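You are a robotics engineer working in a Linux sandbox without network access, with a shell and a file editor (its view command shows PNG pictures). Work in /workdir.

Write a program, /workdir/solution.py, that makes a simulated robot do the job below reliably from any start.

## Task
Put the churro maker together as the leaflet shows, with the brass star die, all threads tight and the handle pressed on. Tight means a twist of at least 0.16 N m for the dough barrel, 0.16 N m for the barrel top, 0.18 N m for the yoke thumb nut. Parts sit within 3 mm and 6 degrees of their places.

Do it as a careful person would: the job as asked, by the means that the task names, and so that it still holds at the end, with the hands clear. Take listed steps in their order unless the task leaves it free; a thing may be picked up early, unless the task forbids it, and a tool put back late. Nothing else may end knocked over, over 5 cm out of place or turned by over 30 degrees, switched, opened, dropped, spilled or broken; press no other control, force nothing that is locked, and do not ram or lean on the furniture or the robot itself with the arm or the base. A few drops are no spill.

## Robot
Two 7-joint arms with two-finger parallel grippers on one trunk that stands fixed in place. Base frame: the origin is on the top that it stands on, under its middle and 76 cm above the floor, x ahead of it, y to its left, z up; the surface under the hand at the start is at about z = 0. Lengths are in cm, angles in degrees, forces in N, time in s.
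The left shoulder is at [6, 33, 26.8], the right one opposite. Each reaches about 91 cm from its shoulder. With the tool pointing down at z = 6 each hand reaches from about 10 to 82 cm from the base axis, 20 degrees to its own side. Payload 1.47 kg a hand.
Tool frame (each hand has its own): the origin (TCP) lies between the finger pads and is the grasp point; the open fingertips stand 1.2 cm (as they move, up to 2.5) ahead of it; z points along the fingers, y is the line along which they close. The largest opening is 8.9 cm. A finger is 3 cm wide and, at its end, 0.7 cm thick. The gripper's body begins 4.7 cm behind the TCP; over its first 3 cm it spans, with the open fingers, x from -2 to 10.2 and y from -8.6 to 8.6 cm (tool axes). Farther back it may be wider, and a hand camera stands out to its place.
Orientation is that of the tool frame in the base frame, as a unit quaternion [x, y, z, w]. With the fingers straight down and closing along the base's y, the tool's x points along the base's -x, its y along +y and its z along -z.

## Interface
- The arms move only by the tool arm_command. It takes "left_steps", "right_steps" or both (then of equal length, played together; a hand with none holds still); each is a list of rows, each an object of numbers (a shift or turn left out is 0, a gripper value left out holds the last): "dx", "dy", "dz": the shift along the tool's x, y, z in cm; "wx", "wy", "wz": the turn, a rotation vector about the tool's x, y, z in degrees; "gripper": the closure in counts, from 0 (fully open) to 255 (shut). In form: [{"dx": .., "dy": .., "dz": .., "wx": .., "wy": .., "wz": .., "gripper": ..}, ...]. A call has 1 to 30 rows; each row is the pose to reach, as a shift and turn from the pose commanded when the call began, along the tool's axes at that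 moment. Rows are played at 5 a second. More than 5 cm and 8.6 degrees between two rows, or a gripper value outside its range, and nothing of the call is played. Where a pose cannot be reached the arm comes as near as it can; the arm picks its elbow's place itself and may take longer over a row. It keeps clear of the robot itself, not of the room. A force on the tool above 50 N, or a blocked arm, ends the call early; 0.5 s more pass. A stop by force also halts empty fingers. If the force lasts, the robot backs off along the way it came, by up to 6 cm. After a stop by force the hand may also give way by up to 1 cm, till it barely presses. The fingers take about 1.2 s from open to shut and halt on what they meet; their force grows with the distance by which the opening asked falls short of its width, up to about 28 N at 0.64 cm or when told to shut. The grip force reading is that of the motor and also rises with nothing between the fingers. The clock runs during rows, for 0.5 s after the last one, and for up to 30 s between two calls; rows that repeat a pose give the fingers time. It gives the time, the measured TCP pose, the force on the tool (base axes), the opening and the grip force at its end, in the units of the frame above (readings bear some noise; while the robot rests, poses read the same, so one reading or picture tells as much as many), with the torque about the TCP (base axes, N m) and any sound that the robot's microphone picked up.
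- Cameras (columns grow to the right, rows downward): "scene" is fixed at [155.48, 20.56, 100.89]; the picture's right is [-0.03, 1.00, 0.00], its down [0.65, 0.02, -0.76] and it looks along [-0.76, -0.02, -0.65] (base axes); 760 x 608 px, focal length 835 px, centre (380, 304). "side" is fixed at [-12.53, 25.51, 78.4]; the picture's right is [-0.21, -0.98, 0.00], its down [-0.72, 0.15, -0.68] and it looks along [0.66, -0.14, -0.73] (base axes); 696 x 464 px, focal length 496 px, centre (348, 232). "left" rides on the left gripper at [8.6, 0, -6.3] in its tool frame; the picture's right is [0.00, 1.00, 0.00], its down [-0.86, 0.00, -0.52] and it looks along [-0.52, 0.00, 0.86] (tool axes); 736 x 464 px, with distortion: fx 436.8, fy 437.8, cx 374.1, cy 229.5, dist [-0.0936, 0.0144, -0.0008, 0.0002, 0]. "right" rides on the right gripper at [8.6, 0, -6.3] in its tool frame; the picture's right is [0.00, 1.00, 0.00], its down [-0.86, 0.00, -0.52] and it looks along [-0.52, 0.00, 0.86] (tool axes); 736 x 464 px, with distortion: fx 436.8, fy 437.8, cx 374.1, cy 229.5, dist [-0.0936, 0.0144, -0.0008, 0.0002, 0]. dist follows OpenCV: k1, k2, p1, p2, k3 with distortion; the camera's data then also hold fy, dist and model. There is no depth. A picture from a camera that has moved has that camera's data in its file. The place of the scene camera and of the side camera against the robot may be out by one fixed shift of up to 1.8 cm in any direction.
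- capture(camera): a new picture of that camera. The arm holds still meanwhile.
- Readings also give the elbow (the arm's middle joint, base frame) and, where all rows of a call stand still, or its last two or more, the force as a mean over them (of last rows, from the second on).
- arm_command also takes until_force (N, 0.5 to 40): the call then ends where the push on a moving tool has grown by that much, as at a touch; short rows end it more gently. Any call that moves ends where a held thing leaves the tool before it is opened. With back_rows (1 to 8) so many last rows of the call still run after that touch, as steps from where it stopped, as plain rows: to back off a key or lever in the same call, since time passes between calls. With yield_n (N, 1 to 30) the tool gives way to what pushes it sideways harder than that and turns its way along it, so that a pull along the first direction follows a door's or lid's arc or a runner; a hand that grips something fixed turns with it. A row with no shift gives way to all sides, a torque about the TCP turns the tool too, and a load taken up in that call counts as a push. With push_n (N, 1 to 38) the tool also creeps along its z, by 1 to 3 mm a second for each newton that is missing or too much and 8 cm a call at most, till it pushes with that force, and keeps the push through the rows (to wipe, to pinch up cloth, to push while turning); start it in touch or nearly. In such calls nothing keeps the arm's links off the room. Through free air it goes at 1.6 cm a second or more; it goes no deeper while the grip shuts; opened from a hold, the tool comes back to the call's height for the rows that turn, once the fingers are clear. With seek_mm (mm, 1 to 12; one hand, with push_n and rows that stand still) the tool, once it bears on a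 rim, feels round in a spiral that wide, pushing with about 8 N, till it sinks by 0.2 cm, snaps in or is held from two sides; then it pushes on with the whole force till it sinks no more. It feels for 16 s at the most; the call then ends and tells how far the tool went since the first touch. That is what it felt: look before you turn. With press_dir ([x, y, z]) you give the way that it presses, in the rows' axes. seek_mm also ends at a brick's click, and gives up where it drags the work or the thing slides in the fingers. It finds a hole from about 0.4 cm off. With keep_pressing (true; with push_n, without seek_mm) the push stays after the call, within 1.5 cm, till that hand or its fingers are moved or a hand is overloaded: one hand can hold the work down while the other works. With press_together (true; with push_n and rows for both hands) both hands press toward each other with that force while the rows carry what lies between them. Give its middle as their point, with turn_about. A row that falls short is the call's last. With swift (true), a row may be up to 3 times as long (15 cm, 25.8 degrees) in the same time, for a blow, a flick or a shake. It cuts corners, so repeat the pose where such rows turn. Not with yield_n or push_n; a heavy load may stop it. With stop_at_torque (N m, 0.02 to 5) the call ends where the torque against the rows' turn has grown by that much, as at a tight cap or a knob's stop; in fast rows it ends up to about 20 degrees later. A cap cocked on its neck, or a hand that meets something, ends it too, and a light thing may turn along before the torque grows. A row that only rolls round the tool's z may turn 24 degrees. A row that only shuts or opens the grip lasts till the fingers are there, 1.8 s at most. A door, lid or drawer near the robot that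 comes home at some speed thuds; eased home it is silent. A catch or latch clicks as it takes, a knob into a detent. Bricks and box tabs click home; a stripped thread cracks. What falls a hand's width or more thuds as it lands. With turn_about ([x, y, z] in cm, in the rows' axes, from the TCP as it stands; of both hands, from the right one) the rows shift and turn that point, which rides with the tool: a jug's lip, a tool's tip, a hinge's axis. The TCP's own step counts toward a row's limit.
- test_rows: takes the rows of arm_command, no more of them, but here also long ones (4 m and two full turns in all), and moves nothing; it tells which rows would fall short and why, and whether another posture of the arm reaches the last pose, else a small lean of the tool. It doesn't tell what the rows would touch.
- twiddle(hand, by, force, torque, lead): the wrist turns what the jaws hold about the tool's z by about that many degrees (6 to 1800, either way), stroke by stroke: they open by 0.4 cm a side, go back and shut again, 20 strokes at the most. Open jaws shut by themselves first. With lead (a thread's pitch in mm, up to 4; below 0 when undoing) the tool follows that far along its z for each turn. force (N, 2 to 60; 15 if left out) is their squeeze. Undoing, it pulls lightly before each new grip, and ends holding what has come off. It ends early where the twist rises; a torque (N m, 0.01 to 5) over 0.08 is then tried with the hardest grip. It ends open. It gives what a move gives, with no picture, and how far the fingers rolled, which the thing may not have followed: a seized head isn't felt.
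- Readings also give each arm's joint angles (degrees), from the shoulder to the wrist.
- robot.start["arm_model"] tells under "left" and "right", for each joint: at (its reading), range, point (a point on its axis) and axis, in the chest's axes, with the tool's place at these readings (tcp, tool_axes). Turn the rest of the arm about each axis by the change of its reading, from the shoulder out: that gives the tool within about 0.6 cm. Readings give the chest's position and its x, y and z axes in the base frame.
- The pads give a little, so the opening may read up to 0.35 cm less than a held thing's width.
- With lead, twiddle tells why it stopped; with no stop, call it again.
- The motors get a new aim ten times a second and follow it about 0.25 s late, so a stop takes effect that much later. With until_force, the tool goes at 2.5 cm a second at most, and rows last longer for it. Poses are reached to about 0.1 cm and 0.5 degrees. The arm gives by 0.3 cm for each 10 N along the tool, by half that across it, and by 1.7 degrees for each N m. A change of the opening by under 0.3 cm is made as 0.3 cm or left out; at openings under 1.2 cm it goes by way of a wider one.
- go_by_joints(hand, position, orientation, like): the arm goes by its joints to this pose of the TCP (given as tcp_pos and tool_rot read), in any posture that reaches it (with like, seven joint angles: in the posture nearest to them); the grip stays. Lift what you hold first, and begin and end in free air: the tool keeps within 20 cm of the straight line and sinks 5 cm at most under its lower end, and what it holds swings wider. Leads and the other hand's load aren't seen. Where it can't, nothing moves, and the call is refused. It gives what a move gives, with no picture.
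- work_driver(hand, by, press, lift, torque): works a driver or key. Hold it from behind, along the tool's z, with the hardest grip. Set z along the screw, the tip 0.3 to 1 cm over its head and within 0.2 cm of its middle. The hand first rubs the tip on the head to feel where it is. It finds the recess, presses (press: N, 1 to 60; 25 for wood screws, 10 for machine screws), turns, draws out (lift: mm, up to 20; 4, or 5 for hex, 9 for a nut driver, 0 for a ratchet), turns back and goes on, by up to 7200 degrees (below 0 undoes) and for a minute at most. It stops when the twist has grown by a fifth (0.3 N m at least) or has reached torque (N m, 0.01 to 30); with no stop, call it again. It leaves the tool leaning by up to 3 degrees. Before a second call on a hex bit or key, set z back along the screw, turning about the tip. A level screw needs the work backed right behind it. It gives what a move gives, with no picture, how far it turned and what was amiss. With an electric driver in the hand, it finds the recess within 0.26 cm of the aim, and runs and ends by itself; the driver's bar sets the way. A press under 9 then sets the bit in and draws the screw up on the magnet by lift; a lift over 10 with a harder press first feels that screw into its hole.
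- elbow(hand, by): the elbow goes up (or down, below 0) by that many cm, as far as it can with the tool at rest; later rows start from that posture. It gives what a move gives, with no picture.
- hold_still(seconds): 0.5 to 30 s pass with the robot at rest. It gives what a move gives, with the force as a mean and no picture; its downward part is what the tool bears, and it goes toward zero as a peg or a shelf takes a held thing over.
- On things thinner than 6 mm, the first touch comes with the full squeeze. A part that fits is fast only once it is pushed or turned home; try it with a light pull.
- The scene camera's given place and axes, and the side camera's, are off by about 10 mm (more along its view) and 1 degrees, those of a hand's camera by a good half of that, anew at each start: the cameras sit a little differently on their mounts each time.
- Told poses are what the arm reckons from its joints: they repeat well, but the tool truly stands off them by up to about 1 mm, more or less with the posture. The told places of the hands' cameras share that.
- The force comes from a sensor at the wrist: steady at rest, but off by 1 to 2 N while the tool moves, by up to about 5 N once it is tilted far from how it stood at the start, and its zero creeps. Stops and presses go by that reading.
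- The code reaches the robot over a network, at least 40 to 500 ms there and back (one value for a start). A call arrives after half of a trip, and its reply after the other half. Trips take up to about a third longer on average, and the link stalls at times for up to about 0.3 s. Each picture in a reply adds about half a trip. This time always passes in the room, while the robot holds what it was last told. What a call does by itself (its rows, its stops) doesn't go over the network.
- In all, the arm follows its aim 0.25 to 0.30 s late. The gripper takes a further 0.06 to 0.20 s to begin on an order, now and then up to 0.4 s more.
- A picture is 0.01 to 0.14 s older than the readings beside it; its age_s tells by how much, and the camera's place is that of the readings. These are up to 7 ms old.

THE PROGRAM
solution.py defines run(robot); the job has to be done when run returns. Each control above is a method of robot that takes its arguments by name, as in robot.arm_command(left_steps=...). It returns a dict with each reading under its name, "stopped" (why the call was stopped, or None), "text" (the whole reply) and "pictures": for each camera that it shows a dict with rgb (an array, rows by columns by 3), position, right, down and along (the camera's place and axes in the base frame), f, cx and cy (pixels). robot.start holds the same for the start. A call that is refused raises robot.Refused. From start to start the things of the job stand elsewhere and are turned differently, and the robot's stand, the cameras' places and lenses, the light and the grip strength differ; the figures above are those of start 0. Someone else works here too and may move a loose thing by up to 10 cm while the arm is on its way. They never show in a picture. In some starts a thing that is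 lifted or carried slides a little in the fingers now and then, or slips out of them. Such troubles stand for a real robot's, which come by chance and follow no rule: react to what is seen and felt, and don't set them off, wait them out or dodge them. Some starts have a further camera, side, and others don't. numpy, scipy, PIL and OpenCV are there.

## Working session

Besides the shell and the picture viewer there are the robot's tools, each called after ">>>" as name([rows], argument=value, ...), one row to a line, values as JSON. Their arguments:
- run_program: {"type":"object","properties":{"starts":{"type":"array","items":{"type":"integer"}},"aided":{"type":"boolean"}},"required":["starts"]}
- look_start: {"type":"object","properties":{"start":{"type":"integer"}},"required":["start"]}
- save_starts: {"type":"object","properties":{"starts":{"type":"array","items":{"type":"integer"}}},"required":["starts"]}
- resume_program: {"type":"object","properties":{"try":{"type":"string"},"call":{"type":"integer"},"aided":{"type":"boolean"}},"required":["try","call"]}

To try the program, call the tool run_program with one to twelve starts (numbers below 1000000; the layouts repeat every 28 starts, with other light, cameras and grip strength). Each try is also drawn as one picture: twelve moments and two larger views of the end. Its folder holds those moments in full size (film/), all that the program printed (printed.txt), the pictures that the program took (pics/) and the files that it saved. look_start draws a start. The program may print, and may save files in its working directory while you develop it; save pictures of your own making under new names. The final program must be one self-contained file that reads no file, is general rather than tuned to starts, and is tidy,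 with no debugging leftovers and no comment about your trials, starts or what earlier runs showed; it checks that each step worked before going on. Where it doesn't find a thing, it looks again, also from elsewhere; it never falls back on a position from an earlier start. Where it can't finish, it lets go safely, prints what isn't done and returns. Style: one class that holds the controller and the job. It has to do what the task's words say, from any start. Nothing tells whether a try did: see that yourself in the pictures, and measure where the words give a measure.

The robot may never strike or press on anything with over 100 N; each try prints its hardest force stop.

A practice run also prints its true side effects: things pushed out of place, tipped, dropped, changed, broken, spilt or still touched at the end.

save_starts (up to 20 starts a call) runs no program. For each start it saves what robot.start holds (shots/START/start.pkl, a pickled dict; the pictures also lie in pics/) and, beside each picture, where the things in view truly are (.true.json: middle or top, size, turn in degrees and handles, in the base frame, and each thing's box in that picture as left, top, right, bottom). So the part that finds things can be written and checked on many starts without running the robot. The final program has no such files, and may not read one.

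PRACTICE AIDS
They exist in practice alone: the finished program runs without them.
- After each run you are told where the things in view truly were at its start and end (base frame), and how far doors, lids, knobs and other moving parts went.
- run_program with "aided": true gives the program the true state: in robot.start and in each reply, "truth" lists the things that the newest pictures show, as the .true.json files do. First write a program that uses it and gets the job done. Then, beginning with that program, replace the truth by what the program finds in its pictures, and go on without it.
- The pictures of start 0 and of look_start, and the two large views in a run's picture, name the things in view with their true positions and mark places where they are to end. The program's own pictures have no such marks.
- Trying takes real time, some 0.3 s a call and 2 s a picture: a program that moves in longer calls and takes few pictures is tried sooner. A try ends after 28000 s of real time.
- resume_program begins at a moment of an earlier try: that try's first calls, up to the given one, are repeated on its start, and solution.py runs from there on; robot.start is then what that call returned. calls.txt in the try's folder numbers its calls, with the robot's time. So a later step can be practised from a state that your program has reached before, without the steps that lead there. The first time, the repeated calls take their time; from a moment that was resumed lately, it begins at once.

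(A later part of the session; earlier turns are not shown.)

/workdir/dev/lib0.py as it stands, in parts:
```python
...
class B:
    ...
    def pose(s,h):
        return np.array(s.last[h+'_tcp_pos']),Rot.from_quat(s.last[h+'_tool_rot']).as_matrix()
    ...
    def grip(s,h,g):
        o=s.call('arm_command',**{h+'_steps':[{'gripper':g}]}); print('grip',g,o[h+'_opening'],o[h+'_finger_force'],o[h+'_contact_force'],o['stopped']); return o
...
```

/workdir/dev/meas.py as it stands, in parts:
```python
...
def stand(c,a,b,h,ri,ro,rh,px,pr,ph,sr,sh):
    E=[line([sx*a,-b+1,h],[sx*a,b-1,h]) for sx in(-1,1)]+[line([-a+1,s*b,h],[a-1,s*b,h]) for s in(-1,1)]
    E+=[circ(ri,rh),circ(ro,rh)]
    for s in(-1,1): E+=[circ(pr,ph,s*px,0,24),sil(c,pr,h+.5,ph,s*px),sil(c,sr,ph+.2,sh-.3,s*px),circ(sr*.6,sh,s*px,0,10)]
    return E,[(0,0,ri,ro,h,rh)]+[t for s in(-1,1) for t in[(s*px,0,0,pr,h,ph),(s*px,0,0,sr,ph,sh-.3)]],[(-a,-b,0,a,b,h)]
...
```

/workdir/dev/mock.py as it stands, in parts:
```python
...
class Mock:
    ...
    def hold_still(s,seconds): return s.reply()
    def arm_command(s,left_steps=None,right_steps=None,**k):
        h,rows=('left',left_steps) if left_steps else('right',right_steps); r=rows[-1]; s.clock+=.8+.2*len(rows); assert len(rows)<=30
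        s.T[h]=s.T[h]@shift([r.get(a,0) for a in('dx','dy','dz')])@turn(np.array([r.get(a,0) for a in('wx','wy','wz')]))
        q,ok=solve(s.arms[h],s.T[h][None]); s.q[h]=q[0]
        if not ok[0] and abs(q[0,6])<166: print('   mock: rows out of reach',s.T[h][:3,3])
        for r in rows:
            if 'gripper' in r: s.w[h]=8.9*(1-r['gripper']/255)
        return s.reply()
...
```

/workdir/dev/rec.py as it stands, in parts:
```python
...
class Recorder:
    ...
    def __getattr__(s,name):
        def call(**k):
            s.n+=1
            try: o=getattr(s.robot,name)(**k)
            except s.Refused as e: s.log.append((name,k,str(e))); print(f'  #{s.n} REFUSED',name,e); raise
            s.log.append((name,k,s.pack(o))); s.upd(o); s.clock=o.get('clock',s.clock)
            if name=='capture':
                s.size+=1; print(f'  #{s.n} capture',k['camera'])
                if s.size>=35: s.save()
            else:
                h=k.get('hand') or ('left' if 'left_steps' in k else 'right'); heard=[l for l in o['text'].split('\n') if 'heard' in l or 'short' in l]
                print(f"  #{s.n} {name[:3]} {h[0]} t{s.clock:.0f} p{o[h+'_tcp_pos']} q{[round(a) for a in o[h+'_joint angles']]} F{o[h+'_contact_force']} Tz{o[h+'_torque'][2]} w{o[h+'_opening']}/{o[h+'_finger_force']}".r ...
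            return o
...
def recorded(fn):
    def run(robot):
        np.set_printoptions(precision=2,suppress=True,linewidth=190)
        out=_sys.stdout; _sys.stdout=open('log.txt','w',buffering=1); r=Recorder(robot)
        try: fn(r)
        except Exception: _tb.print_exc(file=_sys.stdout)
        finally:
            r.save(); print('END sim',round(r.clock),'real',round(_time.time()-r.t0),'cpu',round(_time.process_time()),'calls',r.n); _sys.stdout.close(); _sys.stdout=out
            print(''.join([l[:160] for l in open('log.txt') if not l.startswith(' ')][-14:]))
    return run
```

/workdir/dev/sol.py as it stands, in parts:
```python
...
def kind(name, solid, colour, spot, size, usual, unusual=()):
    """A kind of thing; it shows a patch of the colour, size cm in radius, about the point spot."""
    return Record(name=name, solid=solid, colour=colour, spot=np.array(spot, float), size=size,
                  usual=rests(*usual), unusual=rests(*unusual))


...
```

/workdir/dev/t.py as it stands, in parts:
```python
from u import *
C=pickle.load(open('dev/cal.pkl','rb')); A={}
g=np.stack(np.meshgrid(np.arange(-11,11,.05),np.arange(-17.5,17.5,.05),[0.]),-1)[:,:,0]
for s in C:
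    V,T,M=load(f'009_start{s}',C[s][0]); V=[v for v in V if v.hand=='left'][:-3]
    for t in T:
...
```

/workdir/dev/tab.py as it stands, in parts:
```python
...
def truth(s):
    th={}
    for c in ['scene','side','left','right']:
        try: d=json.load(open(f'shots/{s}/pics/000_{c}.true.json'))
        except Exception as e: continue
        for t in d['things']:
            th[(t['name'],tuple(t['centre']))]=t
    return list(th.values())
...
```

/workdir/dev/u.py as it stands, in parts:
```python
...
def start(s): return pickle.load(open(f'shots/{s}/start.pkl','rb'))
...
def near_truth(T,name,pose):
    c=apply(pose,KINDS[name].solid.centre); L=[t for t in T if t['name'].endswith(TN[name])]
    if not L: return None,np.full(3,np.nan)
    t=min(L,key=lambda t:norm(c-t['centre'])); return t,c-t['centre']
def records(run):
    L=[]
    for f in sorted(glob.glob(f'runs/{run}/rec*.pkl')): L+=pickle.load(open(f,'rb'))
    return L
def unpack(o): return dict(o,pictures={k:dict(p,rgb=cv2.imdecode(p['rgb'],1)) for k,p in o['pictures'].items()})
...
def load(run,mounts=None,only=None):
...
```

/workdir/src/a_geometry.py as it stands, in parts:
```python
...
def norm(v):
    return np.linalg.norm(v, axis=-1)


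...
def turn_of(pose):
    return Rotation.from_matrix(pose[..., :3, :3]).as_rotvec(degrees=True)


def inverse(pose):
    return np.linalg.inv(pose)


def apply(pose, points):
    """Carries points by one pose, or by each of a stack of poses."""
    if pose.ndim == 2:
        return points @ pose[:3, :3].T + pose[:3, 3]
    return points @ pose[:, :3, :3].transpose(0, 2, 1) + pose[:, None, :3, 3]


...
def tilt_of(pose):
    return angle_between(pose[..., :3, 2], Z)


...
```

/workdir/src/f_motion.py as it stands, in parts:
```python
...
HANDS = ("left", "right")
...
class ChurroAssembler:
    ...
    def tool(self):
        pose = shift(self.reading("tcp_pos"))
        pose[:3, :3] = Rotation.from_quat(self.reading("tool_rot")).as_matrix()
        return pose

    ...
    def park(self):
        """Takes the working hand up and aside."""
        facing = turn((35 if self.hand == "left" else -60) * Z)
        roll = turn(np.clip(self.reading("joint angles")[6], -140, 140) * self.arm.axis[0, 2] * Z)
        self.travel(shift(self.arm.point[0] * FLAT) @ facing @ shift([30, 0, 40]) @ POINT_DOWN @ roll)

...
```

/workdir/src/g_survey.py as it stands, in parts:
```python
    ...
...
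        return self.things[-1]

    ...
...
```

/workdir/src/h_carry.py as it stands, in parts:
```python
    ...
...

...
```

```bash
        if not chosen or clearance(place[None, None], 0.0, taken)[0] < 0.3 * kind.size:
            continue
        tries -= 1
        pose = fit_at(kind, chosen, place, turns or kind.usual, blur)
        centre = apply(pose, solid.centre)
        chosen = best_views(views, centre, solid.radius, 6)
        pose = refine(solid, pose, chosen, kind.slack, (5, 3, 2, 2), screens)
        sureness = score(solid, pose, chosen, screens, blur) * (0.5 if overlaps(solid, pose, screens) else 1)
        apart = [norm(apply(other, solid.centre) - centre) > kind.size for _, other in found]
        if all(far or sureness > fit[0] for far, fit in zip(apart, found)):
            found = [fit for far, fit in zip(apart, found) if far] + [(sureness, pose)]
    return sorted(found, key=lambda fit: -fit[0])


def best_fit(solid, guesses, views, screens=()):
    """The score and pose of the best fit from (pose, slack) guesses; the first one is favoured."""
    poses = [refine(solid, pose, views, slack, (10, 6, 4, 3, 2, 2), screens) for pose, slack in guesses]
    scores = np.array([score(solid, pose, views, screens, 1.5, 0.05) for pose in poses])
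    best = np.argmax(scores + 0.03 * (np.arange(len(poses)) == 0))
    return scores[best], poses[best]


def fit_mount(mount, views, poses):
    """Sets a camera's mount so that the stand's poses, each from one view alone, become one."""
    points = STAND.cloud[::20]
    seen = np.array([project(view, apply(pose, points)) for view, pose in zip(views, poses)])

    def placed(values):
        mount[:] = shift(values[:3]) @ turn(values[3:6])
        return shift([*values[6:8], 0]) @ turn(values[8] * Z)

    def misses(values):
        places = apply(placed(values), points)
        return np.r_[2 * values[:6], np.ravel([project(view, places) for view in views] - seen)]

    first = np.r_[np.zeros(6), poses[0][:2, 3], heading(poses[0][:, 0])]
    return refine(STAND, placed(least_squares(misses, first, loss="soft_l1").x), views, LEVEL, mount=mount)
'''
open('src/e_find.py','w').write(s)

s=open('src/d_vision.py').read()
s=s.replace(", prior=None, axes=None, mount=None):",", mount=None):").replace("    prior = pose if prior is None else prior\n","    prior = pose\n").replace("    hold[:6, :6] = hold[:6, :6] @ np.kron(np.eye(2), np.eye(3) if axes is None else axes.T)\n","").replace("slack tells how far the pose may stray from prior: three shifts and three turns, along axes.","slack tells how far the pose may stray: three shifts and three turns.")
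open('src/d_vision.py','w').write(s)

s=open('src/f_motion.py').read()
s=s.replace("LOOSE = [2, 2, 0.7, 12, 12, 20]    # how far a fit may stray: shifts along, then turns about x, y, z\nLEVEL = [2, 2, 0.05, 0.1, 0.1, 10]\n","")
s=s.replace("[1, 1, 0]","FLAT").replace("        self.overviews = []\n","").replace("        self.things = []\n","        self.things = []\n        self.fixtures = [(POLE, np.eye(4))] + [(ARM_FOOT, shift(arm.point[0] * FLAT)) for arm in self.arms.values()]\n")
s=s.replace('''        return ([(TABLE, shift(self.unseen_height * Z)), (POLE, np.eye(4)), (IDLE_ARM, shift(shoulder) @ facing)]
                + [(ARM_FOOT, shift(arm.point[0] * FLAT)) for arm in self.arms.values()]
                + self.solids(without))''','''        return [(TABLE, shift(self.unseen_height * Z)), (IDLE_ARM, shift(shoulder) @ facing)] + self.solids(without)''')
s=s.replace('''        return [(thing.kind.solid, thing.pose) for thing in self.things
                if not (thing is without or thing.lost or self.held and thing is self.held.thing)]''','''        return self.fixtures + [(thing.kind.hull, thing.pose) for thing in self.things
                                if not (thing is without or thing.lost or self.held and thing is self.held.thing)]''')
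i=s.index("    def gaps("); j=s.index("    def raised")
s=s[:i]+'''    def gaps(self, joints):
        """The room left around the arm, its hand and what that holds, in each of these postures."""
        riders = [gripper_balls(round(float(self.reading("opening")), 1))]
        if self.held:
            riders.append(load_balls(self.held.thing.kind.solid, self.held.pose))
        return clearance(*body_balls(self.arm, joints, riders), self.obstacles())

    def ease_of(self, tools, room):
        """Postures for tool poses, and a cost for each that is endless where it can't be taken."""
        joints, usable = solve(self.arm, tools)
        usable[usable] = self.gaps(joints[usable]) > room
        return joints, np.where(usable, awkwardness(joints), np.inf)

'''+s[j:]
i=s.index("    def effort("); j=s.index("    def park")
s=s[:i]+'''    def effort(self, joints):
        """A cost for the way to each posture."""
        return (abs(joints - self.reading("joint angles")) / JOINT_STEP).max(1) / 60

'''+s[j:]
s=s.replace("            self.calibrate([30, 16])","            self.calibrate_closely(self.calibrate())")
s=s.replace('''        fingers = [(finger_solid(self.reading("opening")), self.tool)]
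''','''        fingers = [(finger_solid(self.reading("opening")), self.tool)]
        if self.held:
            fingers.append((self.held.thing.kind.solid, self.tool @ self.held.pose))
''').replace("expected) < 0.2:","expected) < 0.3:")
s=s.replace('''        stopped = self.state["stopped"] or ""
''','''        stopped = self.state["stopped"] or ""
        self.sounds += [line for line in self.state["text"].splitlines() if "heard" in line]
''').replace("        self.held = None\n        self.unseen","        self.held = None\n        self.sounds = []\n        self.unseen")
s=s.replace('''self.reading("opening") < self.held.least_opening):
            thing, self.held = self.held.thing, None
            thing.pose[:2, 3], thing.lost = self.tool[:2, 3], True''','''self.reading("opening") < self.held.grip.width - 0.65):
            thing = self.held.thing
            thing.pose, thing.lost, self.held = self.tool @ self.held.pose, True, None''')
open('src/f_motion.py','w').write(s)
E
cat > src/g_survey.py <<'E'

    # ------------------------------------------------------------ finding the things

    def add_thing(self, name, pose, lost=False):
        self.things.append(Record(kind=KINDS[name], pose=pose, lost=lost, fitted=False, fast=False, misses=[]))
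        return self.things[-1]

    def named(self, name):
        return [thing for thing in self.things if thing.kind.name == name]

    def circle(self, point, away):
        """Views of a point from about that far away, with the hand rolled to three sides."""
        facing = shift(point) @ turn(heading(point - self.arm.point[0]) * Z)
        rolls = np.array([-115, 0, 115]) * (1 if self.reading("joint angles")[6] * self.arm.axis[0, 2] < 0 else -1)
        choices = np.array(list(product((0, 4, 9, 16, 24), (0, 15, 30, 45, -15, -30), (0, -30, 30))))
        views = []
        for roll in rolls:
            tools = np.array([facing @ turn(-lean * Y) @ shift((away + more) * Z) @ POINT_DOWN @ turn((roll + off) * Z)
                              for more, lean, off in choices])
            costs = self.ease_of(tools, 1.5)[1] + abs(choices) @ [0.06, 0.02, 0.005]
            if np.isfinite(costs).any():
                self.travel(tools[costs.argmin()])
                views.append(self.look())
        return views

    def scout(self, points, most):
        """Looks at points on the table from above till each has been seen from two places."""
        middle = points.mean(0)
        offsets = np.linspace(-0.7, 0.7, 5) * max(norm(points - middle).max(), 16)
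        tools = np.array([shift([middle[0] + x, middle[1] + y, 32]) @ turn(a * Z) @ turn(-lean * Y) @ POINT_DOWN
                          for x, y, a, lean in product(offsets, offsets, range(0, 360, 40), (10, 28))])
        joints, costs = self.ease_of(tools, 2)
        eyes = (tools @ CAMERA)[:, :3, 3]
        x, y, depth = apply(inverse(tools @ CAMERA), points).transpose(2, 0, 1)
        steep = unit(eyes[:, None] - points)[..., 2]
        worth = (abs(x) < 0.75 * depth) * (y > -0.46 * depth) * (y < 0.22 * depth) * ramp(steep, 0.5, 0.85)
        views, wanted = [], np.full(len(points), 2.0)
        while np.isfinite(costs).any() and len(views) < most and (len(views) < 3 or wanted.mean() > 0.25):
            gain = np.minimum(worth, wanted) @ (1 + wanted)
            best = np.argmax(gain / (gain.max() + 1) - 0.2 * (costs + self.effort(joints)))
            self.travel(tools[best])
            views.append(self.look())
            wanted = np.maximum(wanted - worth[best], 0)
            costs[norm(eyes - eyes[best]) < 9] = np.inf
        return views

    def calibrate(self):
        """Finds how the hand's camera truly sits, by rolling it about the line of sight to the stand."""
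        mount = self.mounts[self.hand] = np.eye(4)
        for away in (30, 36):
            views, poses = [], []
            for view in self.circle(self.stand.pose[:3, 3], away):
                found = search(self.stand.kind, [view], self.stand.pose[:3, 3], 14, tries=2, blur=1.5)
                if found and found[0][0] > 0.2:
                    views.append(view)
                    poses.append(found[0][1])
            if len(views) > 1:
                self.move(self.stand, fit_mount(mount, views, poses))
            if len(views) > 2 and score(STAND, self.stand.pose, views, self.solids(self.stand)) > LIKELY:
                return views
        del self.mounts[self.hand]
        raise RuntimeError("the stand isn't found")

    def calibrate_closely(self, views):
        views = views + self.circle(self.stand.pose[:3, 3], 16)
        self.move(self.stand, refine(STAND, self.stand.pose, views, LEVEL, (12, 8, 5, 3, 2, 2, 2),
                                     self.solids(self.stand), self.mounts[self.hand]))

    def find_stand(self, overviews):
        """Goes to see each place where the fixed cameras may show the stand, and corrects their places."""
        self.stand = self.add_thing("stand", np.eye(4))
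        fits = [(*fit, view) for view in overviews
                for fit in search(self.stand.kind, [view], 45 * X, 70, tries=5, blur=1.5)]
        for _, self.stand.pose, _ in sorted(fits, key=lambda fit: -fit[0]):
            with suppress(RuntimeError):
                views = self.calibrate()
                for _, pose, view in fits:
                    if norm((self.stand.pose - pose)[:3, 3]) < self.stand.kind.size:
                        view.told = shift((self.stand.pose - pose)[:3, 3]) @ view.told
                return views
        raise RuntimeError("the stand isn't found")

    def find_leaflet(self, overviews, views):
        fits = []
        for group in [[view] for view in overviews] + [views]:
            for sureness, pose in search(KINDS["leaflet"], group, self.stand.pose[:3, 3], 75, tries=6, blur=2)[:1]:
                pose = refine(LEAFLET, pose, views, LEVEL, (25, 18, 12, 8, 5, 3, 3, 2))
                fits.append((sureness + score(LEAFLET, pose, views, doubt=0.1), pose))
        sureness, pose = max(fits, key=lambda fit: fit[0], default=(0, None))
        if sureness > LIKELY:
            self.add_thing("leaflet", pose)

    def find_holders(self, views):
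        for board, (solid, place, covers), *signs in product(self.named("board"), HOLDERS, (-1, 1), (-1, 1)):
            pose = board.pose @ shift([*np.multiply(place, signs), BOARD_TOP])
            covered = any(norm((thing.pose - pose)[:2, 3]) < 0.8 for thing in self.things if thing.kind.name in covers)
            chosen = best_views(views, pose[:3, 3], solid.radius, 4)
            if covered or best_fit(solid, [(pose, [0.1, 0.1, 0.03, 0.1, 0.1, 0.1])], chosen, self.solids())[0] > SURE:
                self.fixtures.append((solid, pose))

    def survey(self):
        """Finds the stand, the leaflet, the boards and all parts."""
        for self.hand in HANDS:
            self.glide(shift(max(36 - self.tool[2, 3], 0) * Z) @ self.tool, 3.0)
        for self.hand in HANDS[::-1]:
            self.park()
        overviews = [make_view(self.robot.capture(camera=camera)["pictures"][camera])
                     for camera in self.robot.start["pictures"] if camera not in HANDS]
        rolled = self.find_stand(overviews)
        middle = self.stand.pose[:3, 3]
        views = rolled + self.scout(disc(middle, 42, 6), 3)
        self.find_leaflet(overviews, views)
        for _, pose in search(KINDS["board"], views + overviews, middle, 50, tries=6, wanted=2, blur=1.5)[:2]:
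            around = np.array(list(product(np.linspace(-16, 16, 7), np.linspace(-23, 23, 9), [1])))
            views += self.scout(apply(pose, around), 4)
        for sureness, pose in search(KINDS["board"], views, middle, 50, tries=6, wanted=2)[:2]:
            if sureness > LIKELY:
                self.add_thing("board", pose)
        for name in list(KINDS)[3:]:
            count = max(sum(step.name == name for step in STEPS), 1)
            found = search(KINDS[name], views, middle, 58, self.solids(), wanted=count)
            for sureness, pose in (found + [(0, self.stand.pose)] * count)[:count]:
                self.add_thing(name, pose, lost=sureness < 0.25)
        self.find_holders(views)
        self.unseen_height = 0.0
        for thing in self.things:
            if thing.lost:
                self.seek(thing, 60)
        self.calibrate_closely(rolled)

    def move(self, thing, pose):
        """Notes a thing's new pose; the stand takes along what is on it."""
        riders = [other for other in self.things if thing is self.stand and self.is_on_stand(other)]
        change = pose @ inverse(thing.pose)
        for rider in riders:
            rider.pose = change @ rider.pose
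        thing.pose, thing.lost = pose, False

    def is_on_stand(self, thing):
        return (abs(inverse(self.stand.pose) @ thing.pose)[:2, 3] < [9, 6.5]).all() and not thing.lost

    def refit_stand(self, views):
        """Corrects the stand's pose by the views, if they show it about where it was."""
        sureness, pose = best_fit(STAND, [(self.stand.pose, [0.3, 0.3, 0.01, 0.03, 0.03, 2])], views,
                                  self.solids(self.stand))
        if sureness > LIKELY:
            self.move(self.stand, shift(pose[:3, 3] * FLAT) @ turn(heading(pose[:, 0]) * Z))
        return sureness > LIKELY

    def search_near(self, thing, views, span, tries):
        kind = thing.kind
        found = search(kind, views, apply(thing.pose, kind.spot), span, self.solids(thing),
                       kind.usual + kind.unusual, tries)
        return found[0] if found else (0, thing.pose)

    def seek(self, thing, span):
        """Looks for a lost thing within span of where it was last."""
        self.unseen_height = 2 * thing.kind.solid.radius
        try:
            self.glide(shift(max(self.unseen_height + 4 - self.tool[2, 3], 0) * Z) @ self.tool)
            views = self.scout(disc(thing.pose[:3, 3], span, span / 6), span // 5)
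        finally:
            self.unseen_height = 0.0
        sureness, pose = self.search_near(thing, views, span, span // 2)
        if sureness > 0.25:
            self.move(thing, pose)

    def inspect(self, thing):
        """Measures a thing's pose from close by, and tells whether it is there."""
        solid = thing.kind.solid
        centre = apply(thing.pose, solid.centre)
        top = apply(thing.pose, solid.cloud)[:, 2].max()
        views = self.circle(centre * FLAT + max(top - 3, centre[2]) * Z, 9 + min(solid.radius, 5))
        if self.is_on_stand(thing):
            self.refit_stand(views)
        screens = self.solids(thing)
        guesses = [(pose, thing.kind.slack) for pose in (thing.pose, self.search_near(thing, views, 11, 3)[1])]
        sureness, pose = best_fit(solid, guesses, views, screens)
        if tilt_of(pose) < 10:
            guesses = [(levelled(pose, solid.centre), [1, 1, 0.3, 0.01, 0.01, 5]), (pose, thing.kind.slack)]
            sureness, pose = best_fit(solid, guesses, views, screens)
        thing.lost = sureness < LIKELY
        if not thing.lost:
            self.move(thing, pose)
            self.check_neighbours(thing, views)
        return not thing.lost

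    def check_neighbours(self, thing, views):
        """Follows loose things close by that no longer lie where they were."""
        for other in self.things:
            near = norm((other.pose - thing.pose)[:2, 3]) < 22
            if near and other is not thing and other.kind.slack is LOOSE and not other.fitted:
                if best_fit(other.kind.solid, [(other.pose, LEVEL)], views, self.solids(other))[0] < LIKELY:
                    sureness, pose = self.search_near(other, views, 11, 1)
                    if sureness > 0.4:
                        self.move(other, pose)

    def locate(self, thing):
        """Finds a thing's exact pose, searching ever more widely if it isn't where it was."""
        if not self.held:
            self.set_opening(FULL_OPENING)
        spans = [16, 35, 60]
        while thing.lost or not self.inspect(thing):
            if not spans:
                raise LookupError(f"the {thing.kind.name} isn't found")
            self.seek(thing, spans.pop(0))
E
sed -i 's/^from functools/from contextlib import suppress\nfrom copy import copy\nfrom functools/' src/a_geometry.py
cat > src/h_carry.py <<'E'

    # ------------------------------------------------------------ choosing a grasp

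    def grasp_costs(self, thing, pose, usable, rise):
        """What it costs to have each usable grasp on a part in this pose, and to lift it by rise."""
        name = thing.kind.name
        tools = pose @ grasps_of(name)[0]
        lean, slant = 180 - tilt_of(tools), abs(90 - angle_between(tools[..., :3, 1], Z))
        costs = np.where(usable & (lean < 62) & (slant < 28), 0.7 * (lean / 45) ** 2 + lean / 150 + slant / 30, np.inf)
        obstacles = self.obstacles(thing)
        tried = np.isfinite(costs).any(2)
        middle, reach = tools[:, :, 0][tried], np.zeros(tried.shape)
        for stop in (middle @ shift(1.2 * Z), middle @ shift(-7 * Z), shift((rise + 1) * Z) @ middle):
            joints, reached = solve(self.arm, stop)
            gaps = clearance(*body_balls(self.arm, joints, []), obstacles)
            reach[tried] += np.where(reached & (gaps > 0.5), awkwardness(joints) / 4 + ramp(gaps, 3, 0) / 4, np.inf)
        costs += reach[:, :, None]
        for grip, tool, cost in zip(BANDS[name], tools, costs):
            wide, shut = gripper_balls(grip.width + SPARE), gripper_balls(grip.width)
            body = wide[wide[:, 3] > 1] + [0, 0, 0, 0.5]
            balls = np.vstack([wide[wide[:, 3] <= 1], shut[shut[:, 2] > 1.5], body, body - [0, 0, 5, 0]])
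            tried = np.isfinite(cost)
            gaps = clearance(apply(tool[tried], balls[:, :3]), balls[:, 3], obstacles)
            cost[tried] += np.where(gaps < -0.06, np.inf, 0.8 * ramp(gaps, 0.35, -0.05) ** 2)
        return costs

    def free_spots(self, thing, count=3):
        """Clear, flat places for a part that suit the left arm, the handiest first."""
        points = disc(self.stand.pose[:3, 3], 45, 1.5)
        foot = norm(thing.kind.solid.cloud[:, :2]).max() + 1
        boards = [(BOARD, board.pose) for board in self.named("board")]
        supports = [pose[:2, 3] for _, pose in self.solids(thing)]
        usable = Delaunay(supports).find_simplex(points[:, :2]) >= 0    # the table is under all of these
        for _, pose in boards:
            beyond = (abs(apply(inverse(pose), points)[:, :2]) - BOARD.boxes[0, 3:5]).max(1)
            usable = np.where(beyond < -foot - 1, True, usable & (beyond > foot))
            points[beyond < 0, 2] = BOARD_TOP
        others = [pair for pair in self.solids(thing) if pair[0] is not BOARD]
        room = clearance(points[:, None] + [[0, 0, 1], [0, 0, 8]], foot, others)
        away = norm((points - self.arms["left"].point[0]) * FLAT)
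        costs = np.where(usable & (room > 0.5), norm(points - thing.pose[:3, 3]) / 40 - room / 4
                         + 2 * ramp(abs(away - 50), 10, 22) - 0.5 * points[:, 2], np.inf)
        spots = []
        while len(spots) < count and np.isfinite(costs).any():
            spots.append(points[costs.argmin()])
            costs[norm(points - spots[-1]) < 9] = np.inf
        return spots

    def goals_for(self, thing, step):
        """Where a part may be taken, in order of cost: to its seat, or to where it can be gripped anew."""
        yield Record(pose=self.seat(step, (step.rest + step.inside) / 2), cost=0.0, is_seat=True)
        spots, headings = self.free_spots(thing), (0,) if step.is_round else (0, 45, 90, 135)
        for tilt, cost in ((0, 1.5), (90, 5.0))[:1 if tilt_of(thing.pose) < 70 else 2]:
            for spot, a in product(spots, (0, 60, 120, 180, 240, 300) if tilt else headings):
                yield Record(pose=rest_pose(thing.kind.solid, turn(a * Z) @ turn(tilt * Y), spot), cost=cost,
                             is_seat=False)

    def plan(self, thing, step):
        """The best hand, grasp and goal for a part."""
        grasps, grasp_costs = grasps_of(step.name)
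        folds = SPINS if step.is_round else 2    # how many spins look alike
        shape = grasp_costs.shape[:3] + (folds, -1)
        best = Record(cost=np.inf)
        for hand, handicap in zip(HANDS, (0.0, 1.2)):
            if handicap >= best.cost:
                break
            planner = copy(self)
            planner.hand = hand
            taking = handicap + grasp_costs + planner.grasp_costs(thing, thing.pose, np.isfinite(grasp_costs), LIFT)
            for miss in thing.misses:
                taking += 0.7 * (abs(thing.pose @ grasps - miss).max((-1, -2)) < 0.45)
            for goal in self.goals_for(thing, step):
                if taking.min() + goal.cost >= best.cost:
                    break
                usable = (taking.min(3, keepdims=True) + goal.cost < best.cost) & np.isfinite(grasp_costs)
                putting = planner.grasp_costs(thing, goal.pose, usable, step.hover - step.rest if goal.is_seat else LIFT)
                costs = goal.cost + taking.reshape(shape) + putting.reshape(shape).min(3, keepdims=True)
                if costs.min() < best.cost:
                    *index, fold, spin = np.unravel_index(costs.argmin(), costs.shape)
                    last_fold = putting.reshape(shape)[tuple(index)][:, spin].argmin()
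                    best = Record(cost=costs.min(), hand=hand, grip=BANDS[step.name][index[0]], goal=goal,
                                  grasp=grasps.reshape(-1, 4, 4)[costs.argmin()],
                                  spin=turn((last_fold - fold) * 360 / folds * Z))
        if np.isinf(best.cost):
            raise LookupError(f"the {step.name} can't be gripped where it lies")
        return best

    # ------------------------------------------------------------ taking and putting

    def seat(self, step, height):
        return self.stand.pose @ shift([step.x, 0, height])

    def feel_to(self, target, step=0.15, force=4):
        """Moves slowly toward a tool pose till the hand meets something; tells how far short it stays."""
        self.glide(target, step, until_force=force)
        return norm((target - self.tool)[:3, 3])

    def reach_for(self, thing, grasp, grip):
        """Brings the open fingers around a part, after a last look at it."""
        solid, back = thing.kind.solid, standoff(thing.kind.solid, grasp)
        self.travel(thing.pose @ grasp @ back)
        sureness, pose = best_fit(solid, [(thing.pose, [0.08, 0.08, 0.01, 0.02, 0.02, 1])], [self.look()],
                                  self.solids(thing))
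        if sureness < 0.12:
            raise RuntimeError(f"the {thing.kind.name} isn't where it was")
        thing.pose = pose
        self.glide(pose @ grasp @ back @ shift(Z), 0.3, grip.width + SPARE)
        self.way_back = pose @ grasp @ back
        if self.feel_to(pose @ grasp, 0.35) > 0.25:
            thing.misses.append(pose @ grasp)
            raise RuntimeError(f"the fingers met something on the way to the {thing.kind.name}")

    def pick(self, thing, step, plan):
        grip = plan.grip
        self.reach_for(thing, plan.grasp, grip)
        self.set_opening(grip.width - grip.squeeze)
        if abs(self.reading("opening") - grip.width + 0.1) > 0.4:
            thing.misses.append(self.tool)
            raise RuntimeError(f"the fingers didn't get the {step.name}")
        rise = max(step.hover - thing.pose[2, 3], LIFT) if norm((thing.pose - self.seat(step, 0))[:2, 3]) < 1 else LIFT
        self.held = Record(thing=thing, grip=grip, pose=inverse(self.tool) @ thing.pose)
        self.way_back, thing.fast = None, False
        if self.glide(shift(rise * Z) @ self.tool, 0.5, until_force=15):
            self.release()
            raise RuntimeError(f"the {step.name} is caught on something")
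        if grip.squeeze < 0.5 and self.refit_held([self.look()]) < 0.2:
            thing.misses.append(thing.pose @ plan.grasp)
            self.held = None
            raise RuntimeError(f"the fingers didn't get the {step.name}")

    def refit_held(self, views):
        """Measures how the part sits in the fingers, where it may have slid; tells how sure that is."""
        solid, pose = self.held.thing.kind.solid, self.held.pose
        local = [copy(view) for view in views]
        for view in local:
            fingers, tool = view.fingers[0]
            view.told, view.fingers = inverse(tool) @ view.told, [(fingers, np.eye(4))]
        down = -self.tool[2, :3]
        slid = [shift(slide * down) @ turned(pose, swing * Y, 1.5 * Z)
                for slide, swing in ((0, 0), (0.35, 0), (0.7, 0), (0, 8), (0, -8), (0.35, 8), (0.35, -8))]
        guesses = [(pose, [0.1, 0.05, 0.02, 0.2, 0.5, 2])] + [(each, [0.5, 0.05, 0.5, 0.5, 10, 5]) for each in slid]
        sureness, pose = best_fit(solid, guesses, local)
        if sureness > 0.2:
            self.held.pose = pose
        return sureness

    def release(self):
        held, self.held = self.held, None
        held.thing.pose = self.tool @ held.pose
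        self.way_back = self.tool @ standoff(held.thing.kind.solid, inverse(held.pose))
        self.back_off(held.grip.width + SPARE)

    def back_off(self, opening):
        self.set_opening(opening)
        if self.way_back is not None:
            self.glide(self.way_back, 1.0)
        self.way_back = None

    def put_down(self, pose):
        """Sets the held part down in this pose."""
        self.travel(shift(LIFT * Z) @ pose @ inverse(self.held.pose))
        self.refit_held([self.look()])
        target = pose @ inverse(self.held.pose)
        self.glide(shift((LIFT - 0.5) * Z) @ target)
        self.feel_to(shift(-1.2 * Z) @ target, force=3)
        self.release()

    def line_up(self, step, spin):
        """Holds the part over its seat and measures both; gives the seat's pose as seen from there."""
        hover = self.seat(step, step.hover) @ spin @ inverse(self.held.pose)
        self.travel(hover)
        views = [self.look()]
        asides = np.array([apply(turn(a * Z), 6 * X) + 0.7 * Z for a in range(0, 360, 30)])
        tools = np.array([shift(aside) @ hover for aside in asides])
        mouth = disc(self.seat(step, 0)[:3, 3], 2.5, 0.8) + (step.hover - 1.5) * Z
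        costs = 0.1 * self.ease_of(tools, 0.6)[1] - [sees(views[0], mouth - aside).mean() for aside in asides]
        if np.isfinite(costs).any():
            self.travel(tools[costs.argmin()])
            views.append(self.look())
        self.refit_held(views)
        if not self.refit_stand(views):
            self.locate(self.stand)
        seat, mate = self.seat(step, 0), self.named(step.mate)[0]
        if mate is not self.stand:
            pose = refine(mate.kind.solid, mate.pose, views, [0.1, 0.1, 0.01, 0.02, 0.02, 0.5], (6, 4, 3, 2, 2),
                          self.solids(mate))
            seat[:2, 3] = apply(pose, mate.kind.solid.height * Z)[:2]
        return seat @ spin

    def insert(self, step, spin):
        """Lowers the held part onto its mate; where it only bears on the rim, it feels around."""
        for _ in range(2):
            aim = self.line_up(step, spin) @ inverse(self.held.pose)
            self.travel(shift(step.hover * Z) @ aim)
            height = step.hover - 0.2
            for probe in apply(turn(heading(aim[:, 1]) * Z), PROBES):
                self.glide(shift(probe + height * Z) @ aim)
                for _ in range(3):
                    short = self.feel_to(shift(probe + (step.rest - 0.2) * Z) @ aim)
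                    sunk, height = height - (step.rest - 0.2 + short), step.rest - 0.2 + short
                    if height < step.inside:
                        return True
                    if sunk < 0.5 or height > step.hover - 1.3:
                        break
                height += 0.25
                self.glide(shift(probe + height * Z) @ aim)
            self.glide(shift((step.hover - height) * Z) @ self.tool, 0.5, until_force=15)
        return False

    def carry(self, thing, step):
        """Takes a part to its seat, or to where it can be gripped better."""
        plan = self.plan(thing, step)
        if plan.hand != self.hand:
            self.use_hand(plan.hand)
            self.locate(thing)
            plan = self.plan(thing, step)
            self.use_hand(plan.hand)
        self.pick(thing, step, plan)
        if not plan.goal.is_seat:
            return self.put_down(plan.goal.pose @ plan.spin)
        self.sounds.clear()
        if not self.insert(step, plan.spin):
            raise RuntimeError(f"the {step.name} didn't go onto the {step.mate}")
        if step.name == "handle" and not self.has_snapped():
            self.feel_to(shift(-1.0 * Z) @ self.tool, 0.1, 18)
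        thing.fast = self.has_snapped()
        self.release()

    def has_snapped(self):
        return any("snap" in sound or "click" in sound for sound in self.sounds)

    def lay_aside(self):
        """Puts the held part down on a free spot, as upright as the arm can."""
        thing, grasp = self.held.thing, inverse(self.held.pose)
        as_held = self.tool @ self.held.pose
        as_held[:3, 3] = 0
        for rest in (np.eye(4), as_held):
            poses = np.array([rest_pose(thing.kind.solid, turn(a * Z) @ rest, spot)
                              for spot, a in product(self.free_spots(thing, 5), range(0, 360, 20))]).reshape(-1, 4, 4)
            joints, costs = self.ease_of(shift(Z) @ poses @ grasp, 0.6)
            if np.isfinite(costs).any():
                return self.put_down(poses[np.argmin(costs + self.effort(joints))])
        raise RuntimeError(f"there is no room to put the {thing.kind.name} down")

    def recover(self):
        """Leaves the hand empty and clear of the things."""
        with suppress(RuntimeError):
            if self.held:
                self.lay_aside()
        with suppress(RuntimeError):
            if self.held:
                self.feel_to(shift(-self.tool[2, 3] * Z) @ self.tool, 0.25)
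                self.release()
        self.back_off(min(self.reading("opening") + 1 + SPARE, FULL_OPENING))

    # ------------------------------------------------------------ making fast

    def widest_stroke(self, thing, grasp, grip):
        """The spin of a grasp from which the hand can turn a part farthest, and how far that is."""
        joints, reached = solve(self.arm, np.array([thing.pose @ turn(a * Z) @ grasp for a in (0, 90)]))
        if not reached.any():
            return np.eye(4), 0
        sweep = np.tile(joints[reached][0], (15, 1))
        sweep[:, 6] = np.linspace(-157.5, 157.5, 15) * self.arm.axis[0, 2]
        clear = clearance(*body_balls(self.arm, sweep, [gripper_balls(grip.width + SPARE)]), self.obstacles(thing)) > 0.3
        lengths = [np.cumprod(clear[first:]).sum() - 1 for first in range(len(clear))]
        first = forward(self.arm, sweep)[0][np.argmax(lengths)]
        return turn(heading((inverse(thing.pose) @ first)[:, 0]) * Z), max(lengths) // 2 * 45

    def twist(self, angle, pace, pitch=0.0, **options):
        """Rolls the hand about its axis, pace degrees to the row, following a thread of this pitch."""
        angles = np.linspace(0, angle, int(np.ceil(abs(angle) / pace)) + 1)[1:]
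        return self.play([make_row([0, 0, pitch * a / 360, 0, 0, a]) for a in angles], **options)

    def is_tight(self, step, idle):
        """Turns on in small steps till the steady twist is well above what the step asks for."""
        for _ in range(10):
            self.twist(2, 1)
            if self.reading("torque")[2] - idle > step.tight + 0.07:
                return True
        return False

    def screw(self, thing, step):
        """Screws a part down stroke by stroke, slowly at the last, till it is tight."""
        grip = BANDS[step.name][0]
        height = (inverse(self.stand.pose) @ thing.pose)[2, 3]
        tips = max(grip.bottom + 0.4, grip.top - 2) - (height - step.seat)
        grasp = shift((tips + tip_ahead(grip.width)) * Z) @ POINT_DOWN
        thing.pose = levelled(thing.pose)
        spin, stroke = self.widest_stroke(thing, grasp, grip)
        if stroke < 90:
            self.use_hand(next(hand for hand in HANDS if hand != self.hand))
            raise RuntimeError(f"one hand has no room to turn the {step.name}")
        self.reach_for(thing, spin @ grasp, grip)
        start, idle = self.tool, self.reading("torque")[2]
        first = self.reading("joint angles")[6]
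        thread = THREAD_LENGTH if height > step.rest - 0.12 else height - step.seat - 0.1
        easy = thread / step.pitch * 360 - 135
        for done in range(0, int(THREAD_LENGTH / step.pitch * 360) + 540, stroke):
            self.set_opening(grip.width - grip.squeeze)
            if abs(self.reading("opening") - grip.width + 0.1) > 0.4:
                raise RuntimeError(f"the fingers didn't get the {step.name}")
            angle = 0
            while angle < stroke - 3 and not thing.fast:
                pace = 22.5 if easy - done - angle > 20 else 4.5
                way = min(stroke - angle, 30 * pace, easy - done - angle if pace > 5 else stroke)
                if self.twist(way, pace, step.pitch, stop_at_torque=0.12):
                    easy = 0
                    if abs(self.reading("joint angles")[6] - first) > stroke - 20:
                        break
                    thing.fast = self.is_tight(step, idle)
                angle = max(abs(self.reading("joint angles")[6] - first), angle + 5)
            self.set_opening(grip.width + SPARE)
            if thing.fast:
                self.way_back[:3, :3] = self.tool[:3, :3]
                return self.back_off(grip.width + SPARE)
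            self.twist(-abs(self.reading("joint angles")[6] - first), 23)
            if norm((self.tool - start)[:3, 3]) > 0.25:
                self.glide(start)
        self.back_off(grip.width + SPARE)
        self.locate(thing)
        if (inverse(self.stand.pose) @ thing.pose)[2, 3] > step.rest - 0.15:
            self.carry(thing, step)

    def press_on(self, thing):
        """Presses the handle home with the shut fingertips."""
        middle = shift(apply(thing.pose, (HANDLE.height + tip_ahead(0)) * Z))
        tools = np.array([middle @ turn((heading(thing.pose[:, 0]) + a) * Z) @ POINT_DOWN for a in (0, 180)])
        target = tools[self.ease_of(shift(2 * Z) @ tools, 0.5)[1].argmin()]
        self.set_opening(0)
        self.travel(shift(2 * Z) @ target)
        self.way_back = self.tool
        self.sounds.clear()
        pressed = self.glide(shift(-1.8 * Z) @ target, 0.1, until_force=38)
        thing.fast = bool(pressed) or self.has_snapped()
        self.back_off(0)

    # ------------------------------------------------------------ the job

    def sits(self, thing, step, height):
        """Whether a part is over its seat, upright and no higher than this."""
        error = inverse(self.seat(step, height)) @ thing.pose
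        aligned = step.is_round or abs(wrap(heading(error[:, 0]), 180)) < 4
        return norm(error[:2, 3]) < 0.25 and -1 < error[2, 3] < 0.2 and tilt_of(error) < 4.5 and aligned

    def do_step(self, step):
        """Works on a part, looking afresh after each action, till it is seen in its place and fast."""
        thing = min((each for each in self.named(step.name) if not each.fitted),
                    key=lambda each: (each.lost, norm((each.pose - self.seat(step, 0))[:3, 3])))
        for _ in range(ATTEMPTS):
            try:
                if not (self.is_on_stand(thing) or thing.lost):
                    with suppress(LookupError):
                        self.use_hand(self.plan(thing, step).hand)
                self.locate(thing)
                loose = not thing.fast and (step.pitch or step.name == "handle")
                if not self.sits(thing, step, step.rest + 0.1 * bool(loose)):
                    self.carry(thing, step)
                elif loose and step.pitch:
                    self.screw(thing, step)
                elif loose:
                    self.press_on(thing)
                elif self.sits(thing, step, step.seat + 0.05):
                    thing.fitted = True
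                    return
                else:
                    raise LookupError(f"the {step.name} is tight but stands too high")
            except RuntimeError as trouble:
                print(f"Trying again: {trouble}.")
                self.recover()
        raise LookupError(f"the {step.name} didn't get into its place")

    def run(self):
        steps = list(STEPS)
        try:
            self.survey()
            while steps:
                self.do_step(steps[0])
                print(f"The {steps.pop(0).name} is in place.")
        except (RuntimeError, LookupError, self.robot.Refused) as trouble:
            print(f"Giving up: {trouble}. Not fitted: {', '.join(step.name for step in steps)}.")
            self.recover()
        with suppress(RuntimeError):
            self.park()


def run(robot):
    ChurroAssembler(robot).run()
E
python3 - <<'E'
s=open('/workdir/src/f_motion.py').read()
s=s.replace("taller than the leaflet\n",'''taller than the leaflet
LIFT = 2.5
ATTEMPTS = 14
# Where to feel for a seat, as shifts between the fingers (x) and across them (y), where it is less sure.
PROBES = np.array(sorted(disc(0 * Z, 0.2, 0.06), key=lambda probe: norm(probe * [1.7, 1, 0]))[:17])
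''').replace("        self.sounds = []\n","        self.way_back = None\n        self.sounds = []\n")
open('/workdir/src/f_motion.py','w').write(s)
E
grep -n "Tz" runs/008_start13/log.txt 2>/dev/null | head -3; ls runs/008_start13; grep -h -i "torque grew" runs/008_start*/printed.txt | cut -c1-220 | head -8
```

```text
calls.txt
film
film.png
log.txt
pics
pics.pkl
printed.txt
solution.py
```

```bash
cd /workdir && grep -h -i -A3 "torque grew" runs/008_start*/log.txt | cut -c1-200 | head -16; grep -n "step.hover - 1.3" -B8 src/h_carry.py | head -3
```

```text
    [47.4, 34.03, 11.34] F [0.1, -0.3, -0.3] T [0.0, 0.01, -0.19] w 2.39 27.5 t 114.5 rt 123 | hardest press of base, trunk or arm so far: 51 N / stops so far: 1 / stopped in row 8 (left hand): the to
[-0.6, -0.4, -0.7, 138.1, -0.3, 42.4, -3.5]
pic 10 nut [('churro maker stand', [41.5, 32.1, 4.4], 18.0, 0), ('yoke thumb nut', [47.4, 34.0, 8.7], -25.0, 0), ('yoke thumb nut', [72.0, 54.7, 2.0], 3.0, 0)]
    [47.4, 34.02, 11.34] F [0.6, -0.1, 0.1] T [-0.07, 0.07, 0.22] w 2.39 27.3 t 117.0 rt 127 | hardest press of base, trunk or arm so far: 51 N / stops so far: 1
195-            height = step.hover - 0.2
196-            for probe in apply(turn(heading(aim[:, 1]) * Z), PROBES):
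197-                self.glide(shift(probe + height * Z) @ aim)
```

```bash
cd /workdir && cat > dev/trace.py <<'E'
_TN={'stand':'churro maker stand','leaflet':'churro maker leaflet','plain die':'plain die','drip saucer':'drip saucer','yoke':'two-armed yoke','thumb nut':'yoke thumb nut','star die':'star die','gasket':'die gasket','barrel':'dough barrel','plunger':'dough plunger','barrel top':'barrel top','handle':'cross handle','board':' board'}
def _err(c,kind,pose):
    L=[t for n,l in c.robot.truth.items() if n.endswith(_TN[kind.name]) for t in l]; p=apply(pose,kind.solid.centre); s=f'{kind.name} at{p} tilt{tilt_of(pose):.1f}'
    if c.stand and norm((pose-c.stand.pose)[:2,3])<10: s+=f' rel{(inverse(c.stand.pose)@pose)[:3,3]}'
    if not L: return s
    t=min(L,key=lambda t:norm(p-t['centre'])); return s+f" err{p-t['centre']} ttilt{t['tilt']}"
_S=[]
def _hook():
    C=ChurroAssembler; G=globals()
    def wrapm(name,after):
        f=getattr(C,name)
        def g(c,*a,**k):
            n=len(_S); r=f(c,*a,**k); t=after(c,r,*a)
            print(f'@{c.robot.n} t{c.robot.clock:.0f} {name}:',t,np.array(_S[n:][:12]))
            c.robot.log.append(('state',dict(what=name,n=c.robot.n,hand=c.hand,mounts={h:m.copy() for h,m in c.mounts.items()},held=c.held and(c.held.thing.kind.name,c.held.pose.copy()),fixtures=[([h[0] for h in HOLDERS].index(s) if False else next(i for i,h in enumerate(HOLDERS) if h[0] is s),p) for s,p in c.fixtures[3:]],things=[dict(vars(t),kind=t.kind.name,pose=t.pose.copy()) for t in c.things]),''))
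            return r
        setattr(C,name,g)
    def wrapf(name,get):
        f=G[name]
        def g(*a,**k): r=f(*a,**k); _S.append(get(r)); return r
        G[name]=g
    wrapf('best_fit',lambda r:r[0]); wrapf('search',lambda r:r[0][0] if r else -1)
    wrapm('survey',lambda c,r:f'fix{len(c.fixtures)-3} '+''.join(f'\n S {_err(c,t.kind,t.pose)} {"LOST"*bool(t.lost)}' for t in c.things)+f'\n S {np.array(_S[-42:-24])}')
    wrapm('calibrate_closely',lambda c,r,v:f'{c.mounts[c.hand][:3,3]} {turn_of(c.mounts[c.hand])} '+_err(c,c.stand.kind,c.stand.pose))
    wrapm('inspect',lambda c,r,t:_err(c,t.kind,t.pose)+' LOST'*(not r))
    wrapm('seek',lambda c,r,t,s:f'{s} '+_err(c,t.kind,t.pose)+' LOST'*bool(t.lost))
    wrapm('plan',lambda c,r,t,s:f'{r.hand} cost{r.cost:.2f} lean{180-tilt_of(r.grasp):.0f}/{180-tilt_of(t.pose@r.grasp):.0f} g{r.grasp[:3,3]} {"seat" if r.goal.is_seat else r.goal.pose[:3,3]}')
    wrapm('reach_for',lambda c,r,t,*a:_err(c,t.kind,t.pose))
    wrapm('refit_held',lambda c,r,v:f'{c.held.pose[:3,3]} ax{np.degrees(c.held.pose[:2,2])} '+_err(c,c.held.thing.kind,c.tool@c.held.pose))
    wrapm('line_up',lambda c,r,s,*a:f'seat{r[:2,3]} off{(r-c.seat(s,0))[:2,3]}')
    wrapm('insert',lambda c,r,s,*a:f'{r} z{(c.tool@c.held.pose)[2,3]:.2f}')
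    wrapm('screw',lambda c,r,t,s:t.fast); wrapm('press_on',lambda c,r,t:t.fast); wrapm('put_down',lambda c,r,p:''); wrapm('recover',lambda c,r:''); wrapm('do_step',lambda c,r,s:'')
_hook()
run=recorded(run)
E
python3 - <<'E'
s=open('/workdir/dev/rec.py').read()
s=s.replace("print(''.join([l[:160] for l in open('log.txt') if not l.startswith(' ')][-14:]))","print(''.join([l[:130] for l in open('log.txt') if l[0] not in ' @' and 'in place' not in l][-3:]))")
open('/workdir/dev/rec.py','w').write(s)
E
cat > dev/m.py <<'E'
from mock import *
import traceback
C=pickle.load(open('dev/cal.pkl','rb'))
def things_of(s):
    f=f'dev/th{s}.pkl'
    if not os.path.exists(f):
        V,T,M=load(f'009_start{s}',C[s][0]); S=V[0]; V=[v for v in V if v.hand=='left']
        c=ChurroAssembler(Mock(s%28)); c.robot.capture=lambda camera:dict(pictures=unpack(records(f'009_start{s}')[5][2])['pictures']); c.robot.start['pictures'].pop('side',0)
        def circle(p,a):
            for v in V: v.mount=c.mounts['left']
            return V[:3] if a>20 else V[-3:]
        c.circle=circle; c.scout=lambda p,m:V[3:-3] if m==3 else []
        t0=time.time(); c.survey(); print(s,'survey',round(time.time()-t0),'holders',len(c.fixtures)-3,[round(10*norm(near_truth(T,t.kind.name,t.pose)[1])) for t in c.things])
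        pickle.dump(([(t.kind.name,t.pose) for t in c.things],c.fixtures),open(f,'wb'))
    return pickle.load(open(f,'rb'))
L={s:things_of(s) for s in map(int,sys.argv[1:])}
sol.best_fit=lambda so,g,v,scr=():(.6,g[0][0]); sol.refine=lambda so,p,*a,**k:p; sol.search=lambda *a,**k:[]
class M2(Mock):
    def reply(s,*a):
        o=Mock.reply(s,*a)
        for h in HANDS:
            o[h+'_opening']=max(o[h+'_opening'],s.width); o[h+'_torque']=[0,0,.3*(s.w[h]<s.width)]
        return o
    def arm_command(s,**k):
        o=Mock.arm_command(s,**k)
        if 'stop_at_torque' in k and (k.get('left_steps') or k['right_steps'])[0]['wz']<5: o['stopped']='torque'
        return o
class A(ChurroAssembler):
    def calibrate(c): c.mounts[c.hand]=np.eye(4)
    def calibrate_closely(c,v): pass
    def do_step(c,st): c.robot.width=BANDS[st.name][0].width; super().do_step(st)
    def pick(c,t,st,r):
        c.robot.width=r.grip.width; out.append(f'{st.name[-6:]}:{r.hand[0]}{r.cost:.1f} {180-tilt_of(r.grasp):.0f}/{180-tilt_of(t.pose@r.grasp):.0f}{"" if r.goal.is_seat else "*"}'); super().pick(t,st,r)
sol.print=lambda t:'in place' in t or out.append(t[:90])
for s in L:
    out=[]; r=M2(s%28); r.width=0; c=A(r); c.unseen_height=0.; c.mounts['left']=np.eye(4); t0=time.time()
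    for n,p in L[s][0]: c.add_thing(n,p)
    c.stand=c.things[0]; c.fixtures=L[s][1]
    for c.hand in HANDS[::-1]: c.park()
    c.run(); print(s,f'sim{r.clock:.0f} cpu{time.time()-t0:.0f}',' | '.join(out[:18]))
E
time python3 dev/m.py 31
```

```text
31 survey 9 holders 4 [1, 21, 8, 3, 1, 2, 1, 3, 1, 2, 1, 2, 2, 2, 1]
31 sim7 cpu0 Giving up: the stand isn't found. Not fitted: drip saucer, yoke, thumb nut, thumb nut, sta
real	0m10.164s
user	0m9.917s
sys	0m0.192s
```

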